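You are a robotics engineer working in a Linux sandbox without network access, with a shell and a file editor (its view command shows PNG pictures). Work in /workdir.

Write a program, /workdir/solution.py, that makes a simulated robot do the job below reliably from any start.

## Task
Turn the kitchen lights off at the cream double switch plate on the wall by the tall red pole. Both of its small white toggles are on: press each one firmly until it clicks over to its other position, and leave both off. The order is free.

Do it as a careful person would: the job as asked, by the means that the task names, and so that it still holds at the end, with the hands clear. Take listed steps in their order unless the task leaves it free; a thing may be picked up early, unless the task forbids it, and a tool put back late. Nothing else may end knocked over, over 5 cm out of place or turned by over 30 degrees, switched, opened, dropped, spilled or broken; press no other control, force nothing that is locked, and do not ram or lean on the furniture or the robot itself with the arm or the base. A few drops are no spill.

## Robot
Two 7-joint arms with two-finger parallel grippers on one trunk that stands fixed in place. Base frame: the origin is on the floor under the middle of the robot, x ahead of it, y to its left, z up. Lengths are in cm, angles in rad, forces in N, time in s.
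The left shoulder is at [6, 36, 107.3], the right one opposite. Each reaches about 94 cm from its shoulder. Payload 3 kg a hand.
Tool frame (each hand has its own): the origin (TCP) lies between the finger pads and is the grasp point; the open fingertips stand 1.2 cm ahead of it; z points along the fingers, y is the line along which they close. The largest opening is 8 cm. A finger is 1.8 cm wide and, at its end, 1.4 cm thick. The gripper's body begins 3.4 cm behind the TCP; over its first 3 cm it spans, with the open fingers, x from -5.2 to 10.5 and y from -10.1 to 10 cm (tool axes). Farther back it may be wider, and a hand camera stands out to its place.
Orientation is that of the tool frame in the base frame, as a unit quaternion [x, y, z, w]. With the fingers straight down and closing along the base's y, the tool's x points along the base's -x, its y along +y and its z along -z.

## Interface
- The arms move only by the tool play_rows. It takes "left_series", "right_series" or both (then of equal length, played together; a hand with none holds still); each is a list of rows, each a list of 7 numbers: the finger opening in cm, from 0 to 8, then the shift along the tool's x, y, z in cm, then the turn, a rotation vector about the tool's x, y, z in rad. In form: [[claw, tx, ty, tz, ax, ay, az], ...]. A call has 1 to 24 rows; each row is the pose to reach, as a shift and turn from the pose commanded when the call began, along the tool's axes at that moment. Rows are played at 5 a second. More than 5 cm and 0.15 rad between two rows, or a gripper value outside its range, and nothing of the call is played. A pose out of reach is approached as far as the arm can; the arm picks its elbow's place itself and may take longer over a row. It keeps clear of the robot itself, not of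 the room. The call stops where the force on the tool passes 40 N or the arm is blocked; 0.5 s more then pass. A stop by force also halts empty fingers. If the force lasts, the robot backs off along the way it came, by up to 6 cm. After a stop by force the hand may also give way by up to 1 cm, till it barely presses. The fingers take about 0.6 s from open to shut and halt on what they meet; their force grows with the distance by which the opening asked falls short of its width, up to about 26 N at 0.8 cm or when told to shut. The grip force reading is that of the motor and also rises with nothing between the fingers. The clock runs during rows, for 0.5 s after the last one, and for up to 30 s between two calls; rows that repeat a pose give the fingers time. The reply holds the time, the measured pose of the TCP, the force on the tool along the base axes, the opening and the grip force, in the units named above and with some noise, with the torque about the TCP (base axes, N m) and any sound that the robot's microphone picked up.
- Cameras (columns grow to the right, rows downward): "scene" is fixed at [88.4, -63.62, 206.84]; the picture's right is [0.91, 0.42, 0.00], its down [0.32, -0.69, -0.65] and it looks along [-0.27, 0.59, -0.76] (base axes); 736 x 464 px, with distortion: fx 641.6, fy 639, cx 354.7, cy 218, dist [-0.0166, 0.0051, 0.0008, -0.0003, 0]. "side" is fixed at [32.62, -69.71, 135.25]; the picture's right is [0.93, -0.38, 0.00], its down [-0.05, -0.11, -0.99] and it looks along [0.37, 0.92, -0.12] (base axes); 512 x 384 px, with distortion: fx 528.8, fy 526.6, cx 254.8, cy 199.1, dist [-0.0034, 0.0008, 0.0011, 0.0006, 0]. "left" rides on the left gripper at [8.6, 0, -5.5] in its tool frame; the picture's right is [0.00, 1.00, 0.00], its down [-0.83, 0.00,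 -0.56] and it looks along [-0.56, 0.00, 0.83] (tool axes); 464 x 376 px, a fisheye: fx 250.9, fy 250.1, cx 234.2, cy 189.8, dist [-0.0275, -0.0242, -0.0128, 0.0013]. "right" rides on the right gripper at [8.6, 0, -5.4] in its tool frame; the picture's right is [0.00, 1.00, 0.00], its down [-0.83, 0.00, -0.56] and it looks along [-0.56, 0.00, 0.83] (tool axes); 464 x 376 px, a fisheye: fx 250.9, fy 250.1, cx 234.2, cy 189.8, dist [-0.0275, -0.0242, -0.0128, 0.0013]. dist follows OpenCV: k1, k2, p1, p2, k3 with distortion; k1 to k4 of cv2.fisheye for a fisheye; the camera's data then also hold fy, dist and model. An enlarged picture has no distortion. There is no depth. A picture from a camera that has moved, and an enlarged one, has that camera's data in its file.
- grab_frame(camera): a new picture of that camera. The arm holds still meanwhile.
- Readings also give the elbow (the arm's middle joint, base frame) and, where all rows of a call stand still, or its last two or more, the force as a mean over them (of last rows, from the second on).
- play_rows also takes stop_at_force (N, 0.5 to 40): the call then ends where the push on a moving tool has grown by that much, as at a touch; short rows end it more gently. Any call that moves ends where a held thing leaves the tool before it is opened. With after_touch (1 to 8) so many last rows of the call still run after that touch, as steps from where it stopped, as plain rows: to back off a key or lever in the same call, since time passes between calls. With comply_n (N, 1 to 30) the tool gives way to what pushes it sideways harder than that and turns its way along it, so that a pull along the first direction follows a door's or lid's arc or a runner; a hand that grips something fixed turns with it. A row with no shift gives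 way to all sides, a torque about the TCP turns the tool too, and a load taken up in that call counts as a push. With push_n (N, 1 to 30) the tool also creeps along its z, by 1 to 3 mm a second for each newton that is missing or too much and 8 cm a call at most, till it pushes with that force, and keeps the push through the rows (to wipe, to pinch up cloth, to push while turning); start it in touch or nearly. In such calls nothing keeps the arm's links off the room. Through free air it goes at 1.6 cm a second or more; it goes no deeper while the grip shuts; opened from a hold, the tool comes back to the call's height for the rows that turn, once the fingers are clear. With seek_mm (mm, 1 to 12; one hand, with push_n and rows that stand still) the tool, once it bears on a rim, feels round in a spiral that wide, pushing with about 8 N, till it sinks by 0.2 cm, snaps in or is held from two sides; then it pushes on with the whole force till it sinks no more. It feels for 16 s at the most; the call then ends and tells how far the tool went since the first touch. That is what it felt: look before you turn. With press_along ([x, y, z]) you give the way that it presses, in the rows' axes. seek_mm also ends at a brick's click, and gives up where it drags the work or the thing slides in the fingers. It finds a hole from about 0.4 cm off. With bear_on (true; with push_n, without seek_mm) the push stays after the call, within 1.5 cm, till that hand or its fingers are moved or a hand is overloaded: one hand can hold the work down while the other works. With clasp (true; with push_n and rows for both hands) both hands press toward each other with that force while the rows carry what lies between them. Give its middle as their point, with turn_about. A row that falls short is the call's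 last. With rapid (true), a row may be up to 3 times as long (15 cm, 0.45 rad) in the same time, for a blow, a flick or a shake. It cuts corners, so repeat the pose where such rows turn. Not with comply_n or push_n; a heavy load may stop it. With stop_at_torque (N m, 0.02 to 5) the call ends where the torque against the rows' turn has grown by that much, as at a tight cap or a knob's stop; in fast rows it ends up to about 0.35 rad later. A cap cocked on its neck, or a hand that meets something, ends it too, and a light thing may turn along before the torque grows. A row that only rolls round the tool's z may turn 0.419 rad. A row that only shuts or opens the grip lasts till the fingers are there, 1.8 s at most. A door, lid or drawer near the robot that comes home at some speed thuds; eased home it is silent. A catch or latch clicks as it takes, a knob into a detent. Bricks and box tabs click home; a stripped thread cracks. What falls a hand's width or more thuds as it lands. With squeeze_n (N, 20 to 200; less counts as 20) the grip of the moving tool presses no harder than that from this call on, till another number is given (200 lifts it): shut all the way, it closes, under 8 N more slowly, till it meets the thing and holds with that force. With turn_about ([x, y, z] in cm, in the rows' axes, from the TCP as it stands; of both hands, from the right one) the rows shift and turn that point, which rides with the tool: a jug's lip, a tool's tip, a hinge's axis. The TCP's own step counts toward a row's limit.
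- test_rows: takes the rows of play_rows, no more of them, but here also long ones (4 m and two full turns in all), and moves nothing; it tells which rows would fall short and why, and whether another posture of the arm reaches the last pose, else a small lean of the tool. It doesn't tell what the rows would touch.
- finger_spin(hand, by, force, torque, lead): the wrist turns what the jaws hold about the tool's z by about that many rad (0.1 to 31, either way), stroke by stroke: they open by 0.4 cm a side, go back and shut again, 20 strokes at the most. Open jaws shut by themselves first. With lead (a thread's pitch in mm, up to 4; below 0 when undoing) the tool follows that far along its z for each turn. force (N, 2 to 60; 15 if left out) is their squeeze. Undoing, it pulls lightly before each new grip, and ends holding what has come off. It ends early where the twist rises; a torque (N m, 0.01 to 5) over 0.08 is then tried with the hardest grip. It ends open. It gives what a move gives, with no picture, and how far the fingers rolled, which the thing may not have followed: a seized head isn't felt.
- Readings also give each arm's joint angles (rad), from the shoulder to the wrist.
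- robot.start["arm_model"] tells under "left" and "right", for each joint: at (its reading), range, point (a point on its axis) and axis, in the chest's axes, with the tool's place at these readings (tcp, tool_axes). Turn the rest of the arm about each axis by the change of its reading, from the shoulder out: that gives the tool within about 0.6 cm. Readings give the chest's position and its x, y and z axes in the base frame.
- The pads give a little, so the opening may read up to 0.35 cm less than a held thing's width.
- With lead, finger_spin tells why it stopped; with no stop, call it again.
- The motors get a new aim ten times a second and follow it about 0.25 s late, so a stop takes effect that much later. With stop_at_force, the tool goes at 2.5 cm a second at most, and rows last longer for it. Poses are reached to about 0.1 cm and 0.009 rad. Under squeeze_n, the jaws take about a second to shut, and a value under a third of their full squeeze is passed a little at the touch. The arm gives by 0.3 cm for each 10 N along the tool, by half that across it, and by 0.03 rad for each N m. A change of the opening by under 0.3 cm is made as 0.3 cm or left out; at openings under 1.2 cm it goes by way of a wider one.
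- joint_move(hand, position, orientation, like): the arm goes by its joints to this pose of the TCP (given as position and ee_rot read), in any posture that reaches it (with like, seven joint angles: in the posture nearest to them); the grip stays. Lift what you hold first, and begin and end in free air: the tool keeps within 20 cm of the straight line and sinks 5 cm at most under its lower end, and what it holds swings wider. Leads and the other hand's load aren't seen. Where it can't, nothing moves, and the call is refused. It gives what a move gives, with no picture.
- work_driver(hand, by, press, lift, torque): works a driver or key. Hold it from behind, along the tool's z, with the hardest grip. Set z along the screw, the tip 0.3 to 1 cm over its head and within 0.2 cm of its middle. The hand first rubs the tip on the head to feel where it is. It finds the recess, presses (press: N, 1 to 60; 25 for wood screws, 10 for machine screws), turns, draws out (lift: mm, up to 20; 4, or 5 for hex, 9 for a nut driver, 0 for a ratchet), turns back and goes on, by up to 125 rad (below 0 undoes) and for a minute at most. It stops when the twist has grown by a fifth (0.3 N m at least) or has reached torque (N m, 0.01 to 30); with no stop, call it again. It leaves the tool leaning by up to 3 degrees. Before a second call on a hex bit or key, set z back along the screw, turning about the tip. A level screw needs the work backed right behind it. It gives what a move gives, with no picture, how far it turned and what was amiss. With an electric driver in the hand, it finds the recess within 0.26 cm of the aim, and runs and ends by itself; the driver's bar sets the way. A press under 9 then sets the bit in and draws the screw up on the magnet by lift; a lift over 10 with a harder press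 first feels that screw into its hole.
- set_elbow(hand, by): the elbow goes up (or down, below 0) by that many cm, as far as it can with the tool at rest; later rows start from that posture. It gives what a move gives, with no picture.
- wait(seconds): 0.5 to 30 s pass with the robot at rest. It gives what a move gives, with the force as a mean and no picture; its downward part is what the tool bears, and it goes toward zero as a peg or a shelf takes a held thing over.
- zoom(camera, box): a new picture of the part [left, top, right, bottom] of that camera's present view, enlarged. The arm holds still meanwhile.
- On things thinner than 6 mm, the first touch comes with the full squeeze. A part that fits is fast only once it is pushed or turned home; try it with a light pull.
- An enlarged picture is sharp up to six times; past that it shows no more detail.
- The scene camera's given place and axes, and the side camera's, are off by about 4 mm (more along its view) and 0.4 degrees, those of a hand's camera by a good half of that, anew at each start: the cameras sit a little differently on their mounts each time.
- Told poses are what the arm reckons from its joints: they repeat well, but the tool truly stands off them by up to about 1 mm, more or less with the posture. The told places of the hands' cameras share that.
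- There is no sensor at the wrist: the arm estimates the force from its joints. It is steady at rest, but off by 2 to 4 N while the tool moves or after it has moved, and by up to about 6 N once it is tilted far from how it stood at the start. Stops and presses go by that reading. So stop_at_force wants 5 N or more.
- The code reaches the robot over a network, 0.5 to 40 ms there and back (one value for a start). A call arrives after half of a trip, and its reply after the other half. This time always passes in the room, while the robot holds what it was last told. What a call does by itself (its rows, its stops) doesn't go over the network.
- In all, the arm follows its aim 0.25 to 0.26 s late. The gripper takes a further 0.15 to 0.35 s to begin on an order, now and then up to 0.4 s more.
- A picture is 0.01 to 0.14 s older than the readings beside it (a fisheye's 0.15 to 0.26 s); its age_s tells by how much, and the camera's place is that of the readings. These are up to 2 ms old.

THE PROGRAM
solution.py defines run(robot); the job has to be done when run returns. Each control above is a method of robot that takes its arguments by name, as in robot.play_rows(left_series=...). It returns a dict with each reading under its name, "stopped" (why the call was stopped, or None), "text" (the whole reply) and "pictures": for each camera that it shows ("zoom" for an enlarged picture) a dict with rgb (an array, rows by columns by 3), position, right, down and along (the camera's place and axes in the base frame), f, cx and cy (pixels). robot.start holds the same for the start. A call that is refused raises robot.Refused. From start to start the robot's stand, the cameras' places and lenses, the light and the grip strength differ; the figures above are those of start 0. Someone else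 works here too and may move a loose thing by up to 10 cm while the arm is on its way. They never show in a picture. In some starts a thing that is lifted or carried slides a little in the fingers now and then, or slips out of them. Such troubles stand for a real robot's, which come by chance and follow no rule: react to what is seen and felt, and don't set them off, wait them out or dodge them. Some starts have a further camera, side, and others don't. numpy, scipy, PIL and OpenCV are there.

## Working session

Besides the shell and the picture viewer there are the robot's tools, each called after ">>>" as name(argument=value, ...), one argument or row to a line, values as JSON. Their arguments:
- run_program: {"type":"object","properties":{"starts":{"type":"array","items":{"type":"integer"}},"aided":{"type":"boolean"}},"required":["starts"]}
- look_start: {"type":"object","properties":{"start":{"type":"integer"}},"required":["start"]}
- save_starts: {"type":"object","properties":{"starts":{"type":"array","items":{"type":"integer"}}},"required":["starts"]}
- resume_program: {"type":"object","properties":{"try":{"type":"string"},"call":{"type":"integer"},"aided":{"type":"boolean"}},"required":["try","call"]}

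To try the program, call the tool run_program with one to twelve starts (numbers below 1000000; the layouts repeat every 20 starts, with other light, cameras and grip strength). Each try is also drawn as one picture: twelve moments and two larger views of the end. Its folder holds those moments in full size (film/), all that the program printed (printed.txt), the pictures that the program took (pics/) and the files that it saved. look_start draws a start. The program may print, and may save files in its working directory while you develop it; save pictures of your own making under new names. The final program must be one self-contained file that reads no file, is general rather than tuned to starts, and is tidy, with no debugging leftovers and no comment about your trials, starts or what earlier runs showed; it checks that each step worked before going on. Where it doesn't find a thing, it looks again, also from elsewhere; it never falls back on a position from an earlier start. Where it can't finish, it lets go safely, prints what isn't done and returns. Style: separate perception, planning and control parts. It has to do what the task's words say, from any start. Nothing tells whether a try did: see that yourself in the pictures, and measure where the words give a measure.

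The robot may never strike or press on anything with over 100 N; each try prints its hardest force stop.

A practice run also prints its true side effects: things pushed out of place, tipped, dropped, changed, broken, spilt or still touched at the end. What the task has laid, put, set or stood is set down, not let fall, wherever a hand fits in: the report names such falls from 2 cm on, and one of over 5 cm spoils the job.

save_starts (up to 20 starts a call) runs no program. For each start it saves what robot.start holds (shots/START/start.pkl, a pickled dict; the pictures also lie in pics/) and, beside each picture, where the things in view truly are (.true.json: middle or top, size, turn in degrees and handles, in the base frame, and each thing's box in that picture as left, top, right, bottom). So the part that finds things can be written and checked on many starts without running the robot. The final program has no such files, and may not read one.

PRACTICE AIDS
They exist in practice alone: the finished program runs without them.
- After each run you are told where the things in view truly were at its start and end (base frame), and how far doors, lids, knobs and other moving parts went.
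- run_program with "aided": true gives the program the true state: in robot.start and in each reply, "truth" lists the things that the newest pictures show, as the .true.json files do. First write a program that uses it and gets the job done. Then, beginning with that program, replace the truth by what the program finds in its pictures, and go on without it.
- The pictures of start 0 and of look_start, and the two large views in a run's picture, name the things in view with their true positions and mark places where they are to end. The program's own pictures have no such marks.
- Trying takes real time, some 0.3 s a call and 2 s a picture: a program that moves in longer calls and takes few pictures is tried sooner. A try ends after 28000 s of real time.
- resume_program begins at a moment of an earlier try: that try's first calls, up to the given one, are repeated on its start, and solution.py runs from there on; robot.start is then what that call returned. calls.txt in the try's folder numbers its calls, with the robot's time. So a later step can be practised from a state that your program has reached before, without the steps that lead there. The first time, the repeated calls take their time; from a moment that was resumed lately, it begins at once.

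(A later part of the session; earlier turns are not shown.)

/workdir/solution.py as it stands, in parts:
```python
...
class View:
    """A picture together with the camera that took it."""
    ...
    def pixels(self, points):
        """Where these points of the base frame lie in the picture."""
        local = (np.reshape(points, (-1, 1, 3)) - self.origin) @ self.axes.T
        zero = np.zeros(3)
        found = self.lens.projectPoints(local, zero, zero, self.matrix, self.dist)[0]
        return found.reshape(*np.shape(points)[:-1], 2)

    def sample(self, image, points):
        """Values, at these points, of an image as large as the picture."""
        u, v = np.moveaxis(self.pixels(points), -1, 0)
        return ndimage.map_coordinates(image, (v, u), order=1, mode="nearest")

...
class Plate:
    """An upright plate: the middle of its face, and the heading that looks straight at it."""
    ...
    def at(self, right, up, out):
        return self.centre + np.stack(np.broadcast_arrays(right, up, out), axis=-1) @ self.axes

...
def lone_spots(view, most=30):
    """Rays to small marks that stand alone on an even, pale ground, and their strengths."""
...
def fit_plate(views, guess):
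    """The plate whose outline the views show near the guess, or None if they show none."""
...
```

```bash
cd /workdir && ls runs dev && ls runs/006_start22 && cat runs/006_start22/printed.txt && cat dev/t_fine.py dev/t_coarse.py dev/truth.py
```

```text
dev:
crop_scene.png
crop_side.png
crops.py
geo.py
kin.py
perc.py
rect.py
sheet.py
sheet_left.png
sheet_right.png
sheet_scene.png
sheet_side.png
t_coarse.py
t_edges.py
t_fine.py
t_spots.py
truth.py
v.png

runs:
002_start0
003_start1
003_start10
003_start13
003_start16
003_start19
003_start2
003_start3
003_start4
003_start5
003_start6
003_start7
003_start9
006_start22
006_start241
006_start30
006_start36
006_start37
006_start7
calls.txt
dump.pkl
film
film.png
pics
printed.txt
solution.py
survey Plate(centre=array([ 85.83551559,   1.23459457, 109.36162341]), yaw=np.float64(0.7748200770196548)) [(np.float32(0.20062731), np.float64(0.2844468875412236), np.float32(0.83018935)), (np.float32(0.18791099), np.float64(0.4704882300970912), np.float32(0.73835546)), (np.float32(0.69339687), np.float64(0.40669549206932665), np.float32(6.478857)), (np.float32(0.104856096), np.float64(0.5026899974867094), np.float32(10.194952)), (np.float32(0.14728081), np.float64(0.24160841380191656), np.float32(0.726494)), (np.float32(0.1428641), np.float64(0.4493600275549223), np.float32(0.73480695)), (np.float32(4.0205255), np.float64(0.002333636583434995), np.float32(14.834336))]
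seen Plate(centre=array([ 86.30422339,   1.89239752, 109.32052766]), yaw=np.float64(0.7789604065039394)) {'left': 1, 'right': 1} (np.float32(5.620069), np.float64(0.0351665263451153), np.float32(15.835043)) [[np.float32(15.835043), np.float32(2.4426262)], [np.float32(17.059069), np.float32(3.2604716)]]
seen Plate(centre=array([ 86.42496824,   1.94881465, 109.20863872]), yaw=np.float64(0.7749108692436605)) {'left': 1, 'right': 1} (np.float32(2.7180192), np.float64(0.04360862062666104), np.float32(14.826999)) [[np.float32(14.826999), np.float32(5.481799)], [np.float32(16.289959), np.float32(4.188383)]]
face 0.14159628742862274 clicked True [-2.26716639  1.16136128  2.02767461] [-1.7 -4.8 -0.4]
seen Plate(centre=array([ 86.44346073,   1.92817664, 109.22244998]), yaw=np.float64(0.7830720680349588)) {'left': -1, 'right': 1} (np.float32(2.8904765), np.float64(0.052283720326516736), np.float32(12.265798)) [[np.float32(1.487565), np.float32(12.265798)], [np.float32(14.769658), np.float32(3.8916895)]]
left toggle: click, seen off
face 0.10113360575060848 clicked True [2.35095099 1.12136128 2.07117022] [-2.5 -5.9  0.4]
seen Plate(centre=array([ 86.66949012,   1.83251928, 109.20938888]), yaw=np.float64(0.8047170788101917)) {'left': -1, 'right': -1} (np.float32(2.6512709), np.float64(0.03728730856784512), np.float32(16.430504)) [[np.float32(1.1667453), np.float32(16.430504)], [np.float32(1.0315621), np.float32(20.349257)]]
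right toggle: click, seen off
Done: both toggles are off.
import sys,glob,pickle; sys.path.insert(0,'.')
from solution import *
np.set_printoptions(precision=2,suppress=True,linewidth=200)
rng=np.random.default_rng(0); R=[]
for f in sorted(glob.glob('runs/003_*/looks.pkl')):
    S=pickle.load(open(f,'rb')); P=Plate((S[0]['a']+S[0]['b'])/2,np.pi/4); r=[]
    for s in S:
        v=View(s['zoom']); p=fit_plate([v],Plate(P.centre+rng.normal(size=3)*.5,P.yaw+rng.normal()*.06))
        if p is None: print('none',f,s['tag'],STATS[-1]); p=P
        r.append([*P.local(p.centre),np.degrees(p.yaw)-45,*STATS[-1],*[np.divide(*tip_standout(v,p,a)) for a in TOGGLES.values()]])
    R.append(r)
R=np.array(R)
for k in range(6): print(k,'\n mean',R[:,k].mean(0),'\n sd  ',R[:,k].std(0),'\n min ',R[:,k].min(0),'\n max ',R[:,k].max(0))
import sys,os,time; sys.path.insert(0,'dev')
from truth import *
from perc import *
np.set_printoptions(precision=1,suppress=True,linewidth=200)
for s in sorted(map(int,os.listdir('shots'))):
    d,T=load(s); out=f'{s:5d}'
    X=np.array([T[k+' kitchen light switch']['centre'] for k in ('front','back')]); P=np.array(T['back kitchen light switch']['pivot'][:2])+[4.2,-16]
    for cams in (('scene','side','left','right'),('scene','left','right')):
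        V=[View(d['pictures'][c]) for c in cams]; pole,n=find_pole(V); out+=f' | pole {np.linalg.norm(pole-P):.1f} {n}'
        F=find_toggle_pairs(V,pole)
        good=[f for f in F if np.linalg.norm(f[1].mean(0)-X.mean(0))<2.5]; bad=[f for f in F if np.linalg.norm(f[1].mean(0)-X.mean(0))>=2.5]
        if good:
            g=good[0]; t=g[1][1]-g[1][0]; a=(np.degrees(np.arctan2(t[1],t[0]))+45+90)%180-90
            out+=f' good {g[0]:.2f} n{g[2]} e={np.linalg.norm(g[1].mean(0)-X.mean(0)):.1f} yaw {a:5.1f}'
        else: out+=' NONE'+' '*24
        out+=f' bad {bad[0][0]:.2f} {bad[0][1].mean(0)-X.mean(0)}' if bad else ' '*10
    print(out)
import pickle,json,numpy as np,glob
def load(s):
    d=pickle.load(open(f'/workdir/shots/{s}/start.pkl','rb'))
    T={}
    for c in d['pictures']:
        for t in json.load(open(f'/workdir/shots/{s}/pics/000_{c}.true.json'))['things']:
            T[t['name']]=t
    return d,T
if __name__=='__main__':
  for s in range(20):
    d,T=load(s)
    print(s,'L',d['left_position'],'R',d['right_position'],'chest',d['chest position'])
    for n,t in T.items(): print('    ',n,t['pivot'],t.get('handles'),t['axis'],round(np.degrees(np.arctan2(-t['axis'][0],t['axis'][1]))),t['now'],t['shut_open'])
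```

View /workdir/runs/006_start22/film.png

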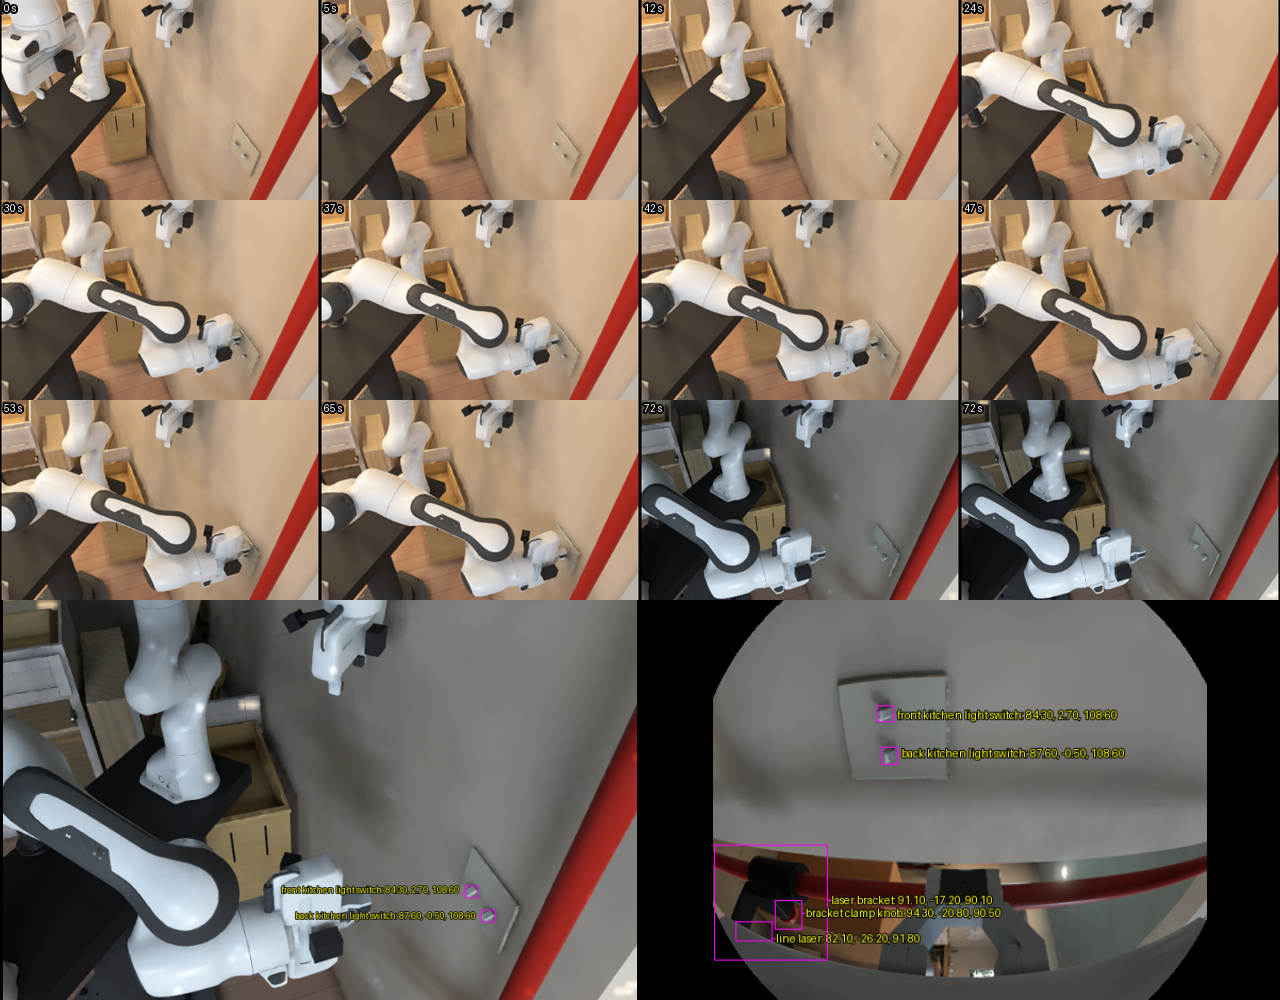

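```bash
cd /workdir && cat runs/006_start22/calls.txt | cut -c1-160; ls runs/006_start22/pics runs/006_start22/film
```

```text
1 1.1 s wait
2 2.1 s wait
3 2.2 s grab_frame
4 4.3 s play_rows
5 5.3 s wait
6 5.3 s grab_frame
7 5.7 s zoom
8 5.8 s zoom
9 7.8 s play_rows
10 8.8 s wait
11 8.9 s grab_frame
12 9.3 s zoom
13 9.4 s zoom
14 9.6 s zoom
15 9.6 s zoom
16 11.7 s play_rows
17 12.7 s wait
18 12.7 s grab_frame
19 13.3 s zoom
20 18.7 s play_rows
21 19.8 s wait
22 19.8 s grab_frame
23 19.8 s zoom
24 21.8 s play_rows
25 22.9 s wait
26 22.9 s grab_frame
27 22.9 s zoom
28 24.3 s play_rows
29 25.9 s play_rows
30 30.4 s play_rows
31 32.5 s play_rows
32 33.6 s play_rows
33 36.6 s play_rows
34 37.5 s play_rows
35 38.4 s play_rows
36 39.4 s play_rows
37 40.3 s play_rows
38 41.2 s play_rows
39 42.2 s play_rows
40 43.5 s play_rows
41 44.9 s play_rows
42 45.9 s wait
43 45.9 s grab_frame
44 45.9 s zoom
45 47.4 s play_rows
46 48.7 s play_rows
47 53.2 s play_rows
48 55.4 s play_rows
49 56.5 s play_rows
50 59.5 s play_rows
51 60.4 s play_rows
52 61.3 s play_rows
53 62.3 s play_rows
54 63.2 s play_rows
55 64.2 s play_rows
56 65.1 s play_rows
57 66.0 s play_rows
58 67.4 s play_rows
59 68.7 s play_rows
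60 69.7 s wait
61 69.8 s grab_frame
62 69.8 s zoom
63 71.6 s play_rows
runs/006_start22/film:
00_0s.png
01_5s.png
02_12s.png
03_24s.png
04_30s.png
05_37s.png
06_42s.png
07_47s.png
08_53s.png
09_65s.png
10_72s.png
11_72s.png

runs/006_start22/pics:
000_left.json
000_left.png
000_right.json
000_right.png
000_scene.json
000_scene.png
000_side.json
000_side.png
003_right.json
003_right.png
007_right.json
007_right.png
008_zoom.json
008_zoom.png
009_zoom.json
009_zoom.png
012_right.json
012_right.png
013_zoom.json
013_zoom.png
014_zoom.json
014_zoom.png
015_zoom.json
015_zoom.png
016_zoom.json
016_zoom.png
020_right.json
020_right.png
021_zoom.json
021_zoom.png
025_right.json
025_right.png
026_zoom.json
026_zoom.png
029_right.json
029_right.png
030_zoom.json
030_zoom.png
050_right.json
050_right.png
051_zoom.json
051_zoom.png
072_right.json
072_right.png
073_zoom.json
073_zoom.png
```

```bash
cd /workdir && python -c "
from PIL import Image
P='runs/006_start22/pics/'
names=['000_scene','000_side','000_left','007_right','012_right','020_right','008_zoom','009_zoom','013_zoom','014_zoom','015_zoom','016_zoom']
W=Image.new('RGB',(464*4,376*3))
for i,n in enumerate(names):
    im=Image.open(P+n+'.png'); im.thumbnail((464,376)); W.paste(im,((i%4)*464,(i//4)*376))
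W.save('dev/v.png')
"
```

```text
(no output)
```

View /workdir/dev/v.png

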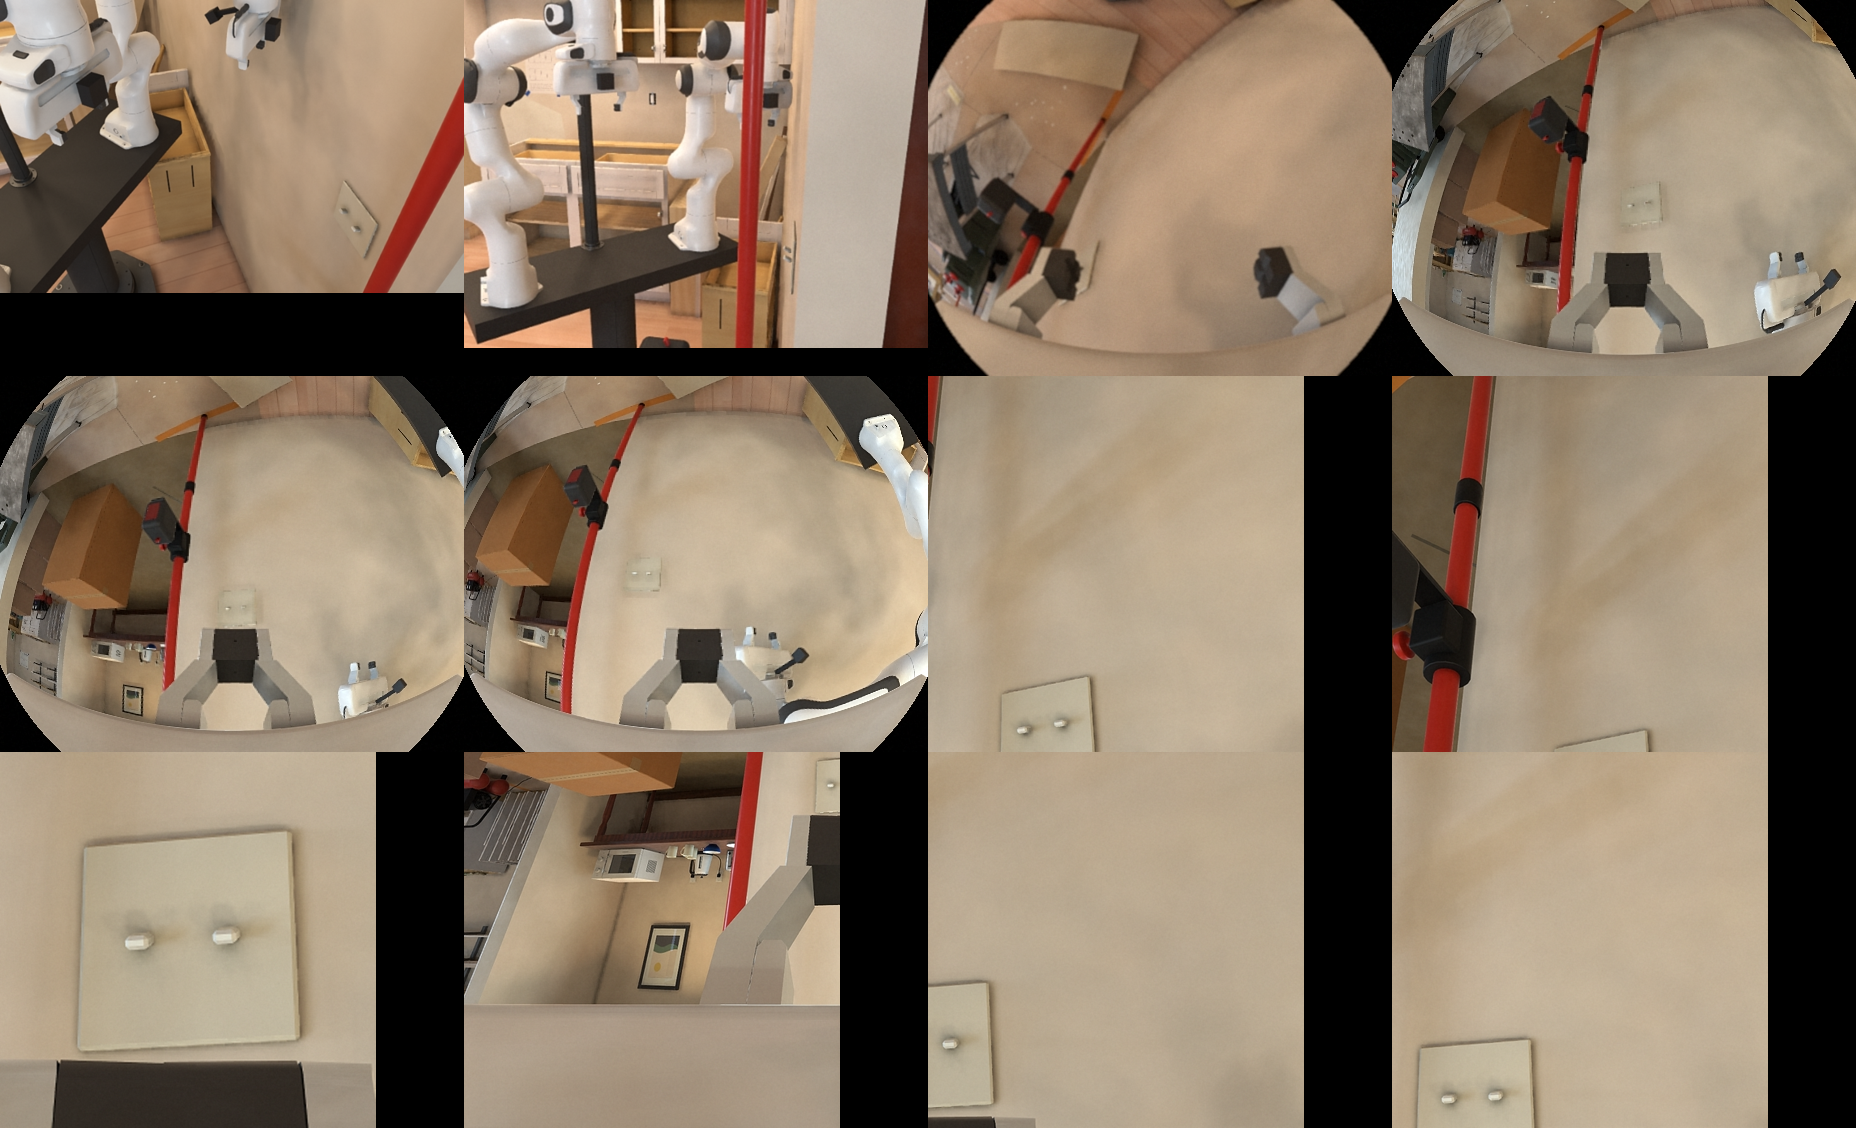

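```bash
cd /workdir && cat > dev/dumps.py <<'E'
import sys,glob,pickle; sys.path.insert(0,'.')
import numpy as np, cv2
import solution as S
def mk(d):
    v=S.View.__new__(S.View); v.__dict__.update(d); v.lens=cv2.fisheye if len(d['dist'])==4 else cv2; return v
def load(f):
    out=[]
    for k,V,g,c,p in pickle.load(open(f,'rb')):
        out.append((k,V and [mk(x) for x in V],S.Plate(**g),c and mk(c),p and S.Plate(**p)))
    return out
E
cat > dev/t_survey.py <<'E'
import sys; sys.path.insert(0,'dev')
from dumps import *
np.set_printoptions(precision=2,suppress=True,linewidth=200)
for f in sorted(glob.glob('runs/006_*/dump.pkl')):
    D=load(f); P=[d[4] for d in D if d[0]=='inspect'][1]
    V=[d[1] for d in D if d[0]=='survey'][-1]
    X=P.at(np.array([-2.3,2.3]),0.4,0.9)
    print(f,P)
    for v in V:
        r,s=S.lone_spots(v)
        if not len(r): print('   none'); continue
        miss=np.linalg.norm(np.cross(r,(X-v.origin)[:,None]),axis=2)
        i=miss.argmin(1)
        print('   ',v.origin,'n',len(r),'rank',i,'miss',miss.min(1),'str',s[i],'px',v.pixels(X).round().ravel())
E
python dev/t_survey.py
```

```text
runs/006_start22/dump.pkl Plate(centre=array([ 86.42,   1.95, 109.21]), yaw=np.float64(0.7749108692436605))
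    [ 85.24 -54.88 176.16] n 30 rank [4 5] miss [0.77 0.91] str [0.83 0.8 ] px [540. 325. 559. 352.]
    [ 35.59 -20.16 141.86] n 30 rank [5 5] miss [4.53 0.56] str [0.53 0.53] px [330. 281. 315. 289.]
    [ 48.36  18.37 136.35] n 30 rank [7 7] miss [ 6.77 10.13] str [0.33 0.33] px [150. 269. 139. 278.]
    [149.15 -65.65 150.74] n 30 rank [7 7] miss [1.47 0.51] str [0.34 0.34] px [359. 273. 359. 283.]
    [ 31.66 -23.79 137.32] n 30 rank [22  2] miss [1.13 0.66] str [0.24 0.63] px [257. 204. 241. 207.]
    [ 27.66 -37.63 133.34] n 30 rank [25 12] miss [0.59 0.99] str [0.21 0.38] px [245. 232. 230. 233.]
    [ 24.71 -30.88 143.37] n 30 rank [23 14] miss [0.97 0.92] str [0.23 0.34] px [187. 199. 172. 199.]
runs/006_start241/dump.pkl Plate(centre=array([ 79.41,   8.89, 109.32]), yaw=np.float64(0.7761863619542029))
    [ 75.13 -38.32 181.5 ] n 30 rank [6 3] miss [0.77 0.95] str [0.8  0.86] px [500. 302. 520. 331.]
    [ 38.14 -12.9  133.48] n 30 rank [13 13] miss [10.17 13.22] str [0.34 0.34] px [352. 287. 332. 298.]
    [ 36.93  16.69 135.37] n 30 rank [2 1] miss [0.49 0.43] str [0.57 0.77] px [199. 291. 184. 298.]
    [ 13.62  58.09 152.84] n 30 rank [25 15] miss [1.24 2.9 ] str [0.37 0.45] px [135. 292. 138. 279.]
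    [ 34.4  -16.87 128.97] n 30 rank [12  5] miss [0.5  0.68] str [0.27 0.38] px [272. 222. 251. 225.]
runs/006_start30/dump.pkl Plate(centre=array([ 86.4 ,   1.9 , 109.04]), yaw=np.float64(0.7772558739095291))
    [ 28.53  34.89 187.87] n 30 rank [17  6] miss [0.43 0.37] str [0.54 0.67] px [220. 309. 222. 286.]
    [ 52.15 -31.54 133.63] n 30 rank [ 7 22] miss [0.18 0.13] str [0.53 0.4 ] px [410. 254. 392. 267.]
    [ 35.58  20.37 133.43] n 30 rank [0 0] miss [2.79 0.37] str [1.37 1.37] px [153. 312. 144. 317.]
    [ 23.08 -65.99 146.93] n 30 rank [1 0] miss [0.55 0.37] str [0.77 0.78] px [353. 278. 379. 280.]
    [ 50.04 -38.12 129.18] n 30 rank [2 0] miss [0.64 0.8 ] str [0.47 0.62] px [273. 225. 253. 226.]
runs/006_start36/dump.pkl Plate(centre=array([ 82.62,   5.17, 109.13]), yaw=np.float64(0.7789544619843529))
    [ 88.13 -48.48 173.21] n 30 rank [5 3] miss [0.32 0.39] str [0.72 0.89] px [538. 365. 554. 396.]
    [ 42.74 -24.12 141.49] n 30 rank [17 17] miss [0.63 4.09] str [0.44 0.44] px [372. 249. 355. 260.]
    [ 40.1   24.37 143.72] n 30 rank [0 0] miss [0.39 2.74] str [0.73 0.73] px [151. 254. 141. 263.]
    [  97.78 -100.46  142.7 ] n 30 rank [5 5] miss [0.96 2.  ] str [0.63 0.63] px [348. 268. 362. 274.]
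    [ 39.83 -29.7  136.97] n 30 rank [ 1 24] miss [0.34 0.29] str [0.58 0.17] px [266. 196. 247. 198.]
runs/006_start37/dump.pkl Plate(centre=array([ 83.08,   5.3 , 109.09]), yaw=np.float64(0.7773224149052677))
    [ 89.46 -34.7  182.02] n 30 rank [4 6] miss [0.68 0.49] str [0.94 0.73] px [486. 351. 497. 384.]
    [ 54.98 -26.93 133.49] n 30 rank [ 7 11] miss [0.47 0.49] str [0.5  0.48] px [420. 233. 401. 248.]
    [ 38.04  22.34 136.49] n 30 rank [5 5] miss [4.06 4.66] str [0.4 0.4] px [156. 288. 146. 295.]
    [ 35.39 -64.1  148.46] n 30 rank [0 4] miss [0.05 0.3 ] str [0.9  0.49] px [331. 281. 358. 285.]
    [ 53.23 -33.93 128.94] n 30 rank [2 4] miss [0.1  0.52] str [0.5  0.44] px [283. 218. 262. 218.]
runs/006_start7/dump.pkl Plate(centre=array([ 82.82,   5.24, 108.72]), yaw=np.float64(0.7832606387293146))
    [ 78.77 -60.59 161.68] n 30 rank [8 5] miss [0.61 0.56] str [0.49 0.6 ] px [527. 322. 552. 344.]
    [ 37.19 -16.35 144.17] n 30 rank [6 6] miss [19.37 21.26] str [0.51 0.51] px [331. 259. 315. 269.]
    [ 34.67  22.13 135.52] n 30 rank [1 1] miss [0.63 3.43] str [0.52 0.52] px [159. 298. 149. 304.]
    [ 109.93 -133.    165.63] n 30 rank [8 8] miss [0.12 2.93] str [0.51 0.51] px [325. 248. 334. 253.]
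    [ 33.36 -20.17 139.64] n 30 rank [ 6 18] miss [0.58 0.41] str [0.45 0.18] px [262. 185. 245. 189.]
```

```bash
cd /workdir && cat > dev/t_lean.py <<'E'
import sys; sys.path.insert(0,'dev')
from dumps import *
from solution import *
np.set_printoptions(precision=2,suppress=True,linewidth=200)
import os
if not os.path.exists('dev/lean.pkl'):
    data=[]
    for f in sorted(glob.glob('runs/003_*/looks.pkl')):
        L=pickle.load(open(f,'rb')); P=Plate((L[0]['a']+L[0]['b'])/2,np.pi/4)
        for k,s in enumerate(L):
            if s['tag']!='level': continue
            v=View(s['zoom']); p=fit_plate([v],P)
            data.append((f,k-2,dict(v.__dict__,lens=None),p.__dict__))
    for f in sorted(glob.glob('runs/006_*/dump.pkl')):
        D=[d for d in load(f) if d[0]=='inspect'][1:]
        for k,d in enumerate(D): data.append((f,k,dict(d[3].__dict__,lens=None),d[4].__dict__))
    pickle.dump(data,open('dev/lean.pkl','wb'))
data=[(f,k,mk(v),Plate(**p)) for f,k,v,p in pickle.load(open('dev/lean.pkl','rb'))]
# sheet of rectified toggles
tiles=[]
for f,k,v,p in data:
    if k!=1: continue
    r,u=np.meshgrid(np.linspace(-4,4,320),np.linspace(2,-2,160))
    im=np.stack([v.sample(v.rgb[...,c].astype(float),p.at(r,u,1.6)) for c in range(3)],-1).astype(np.uint8).copy()
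    for a in (-2.3,2.3):
        for z in (.75,-.75): cv2.circle(im,(int((a+4)*40),int((2-z)*40)),1,(255,0,0),-1)
    tiles.append(im)
cv2.imwrite('dev/v.png',np.vstack([np.hstack(tiles[i:i+3]) for i in range(0,18,3)])[...,::-1])
def ev(name,img,z0,z1,w=0.5,red=np.mean):
    on,off=[],[]
    for f,k,v,p in data:
        E=img(v)
        for a in (-2.3,2.3):
            r,u=np.meshgrid(np.linspace(-w,w,21),np.linspace(z0,z1,13))
            U,Dn=[red(v.sample(E,p.at(a+r,s*u,1.6))) for s in (1,-1)]
            rr,uu=np.meshgrid(np.linspace(-3,3,11),np.linspace(-.6,.6,7))
            ok=np.log(U/Dn)
            (on if k==0 or (k==1 and a>0) else off).append(ok)
    on,off=np.exp(on),np.exp(-np.array(off))
    print(f'{name:10s} z {z0}-{z1} on: min {on.min():.2f} med {np.median(on):.2f} | off: min {off.min():.2f} med {np.median(off):.2f}')
G=lambda s:(lambda v:ndimage.gaussian_gradient_magnitude(v.shade,s))
L=lambda s:(lambda v:np.abs(ndimage.gaussian_laplace(v.shade,s)))
for z0,z1 in ((.45,1.05),(.6,1.1),(.7,1.2),(.8,1.3)):
    ev('grad1.2',G(1.2),z0,z1); ev('log1.5',L(1.5),z0,z1); ev('log2',L(2),z0,z1)
E
python dev/t_lean.py
```

```text
grad1.2    z 0.45-1.05 on: min 2.04 med 3.51 | off: min 5.80 med 11.00
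log1.5     z 0.45-1.05 on: min 4.29 med 7.21 | off: min 5.86 med 11.58
log2       z 0.45-1.05 on: min 4.71 med 6.46 | off: min 6.79 med 10.57
grad1.2    z 0.6-1.1 on: min 2.19 med 3.45 | off: min 7.09 med 11.80
log1.5     z 0.6-1.1 on: min 4.49 med 7.25 | off: min 5.69 med 12.16
log2       z 0.6-1.1 on: min 5.24 med 6.97 | off: min 6.34 med 9.70
grad1.2    z 0.7-1.2 on: min 2.14 med 3.19 | off: min 5.45 med 10.00
log1.5     z 0.7-1.2 on: min 3.72 med 5.90 | off: min 4.44 med 9.39
log2       z 0.7-1.2 on: min 4.52 med 6.12 | off: min 4.34 med 7.41
grad1.2    z 0.8-1.3 on: min 2.51 med 3.50 | off: min 4.69 med 8.10
log1.5     z 0.8-1.3 on: min 3.30 med 4.84 | off: min 3.70 med 7.21
log2       z 0.8-1.3 on: min 3.05 med 4.48 | off: min 3.48 med 6.06
```

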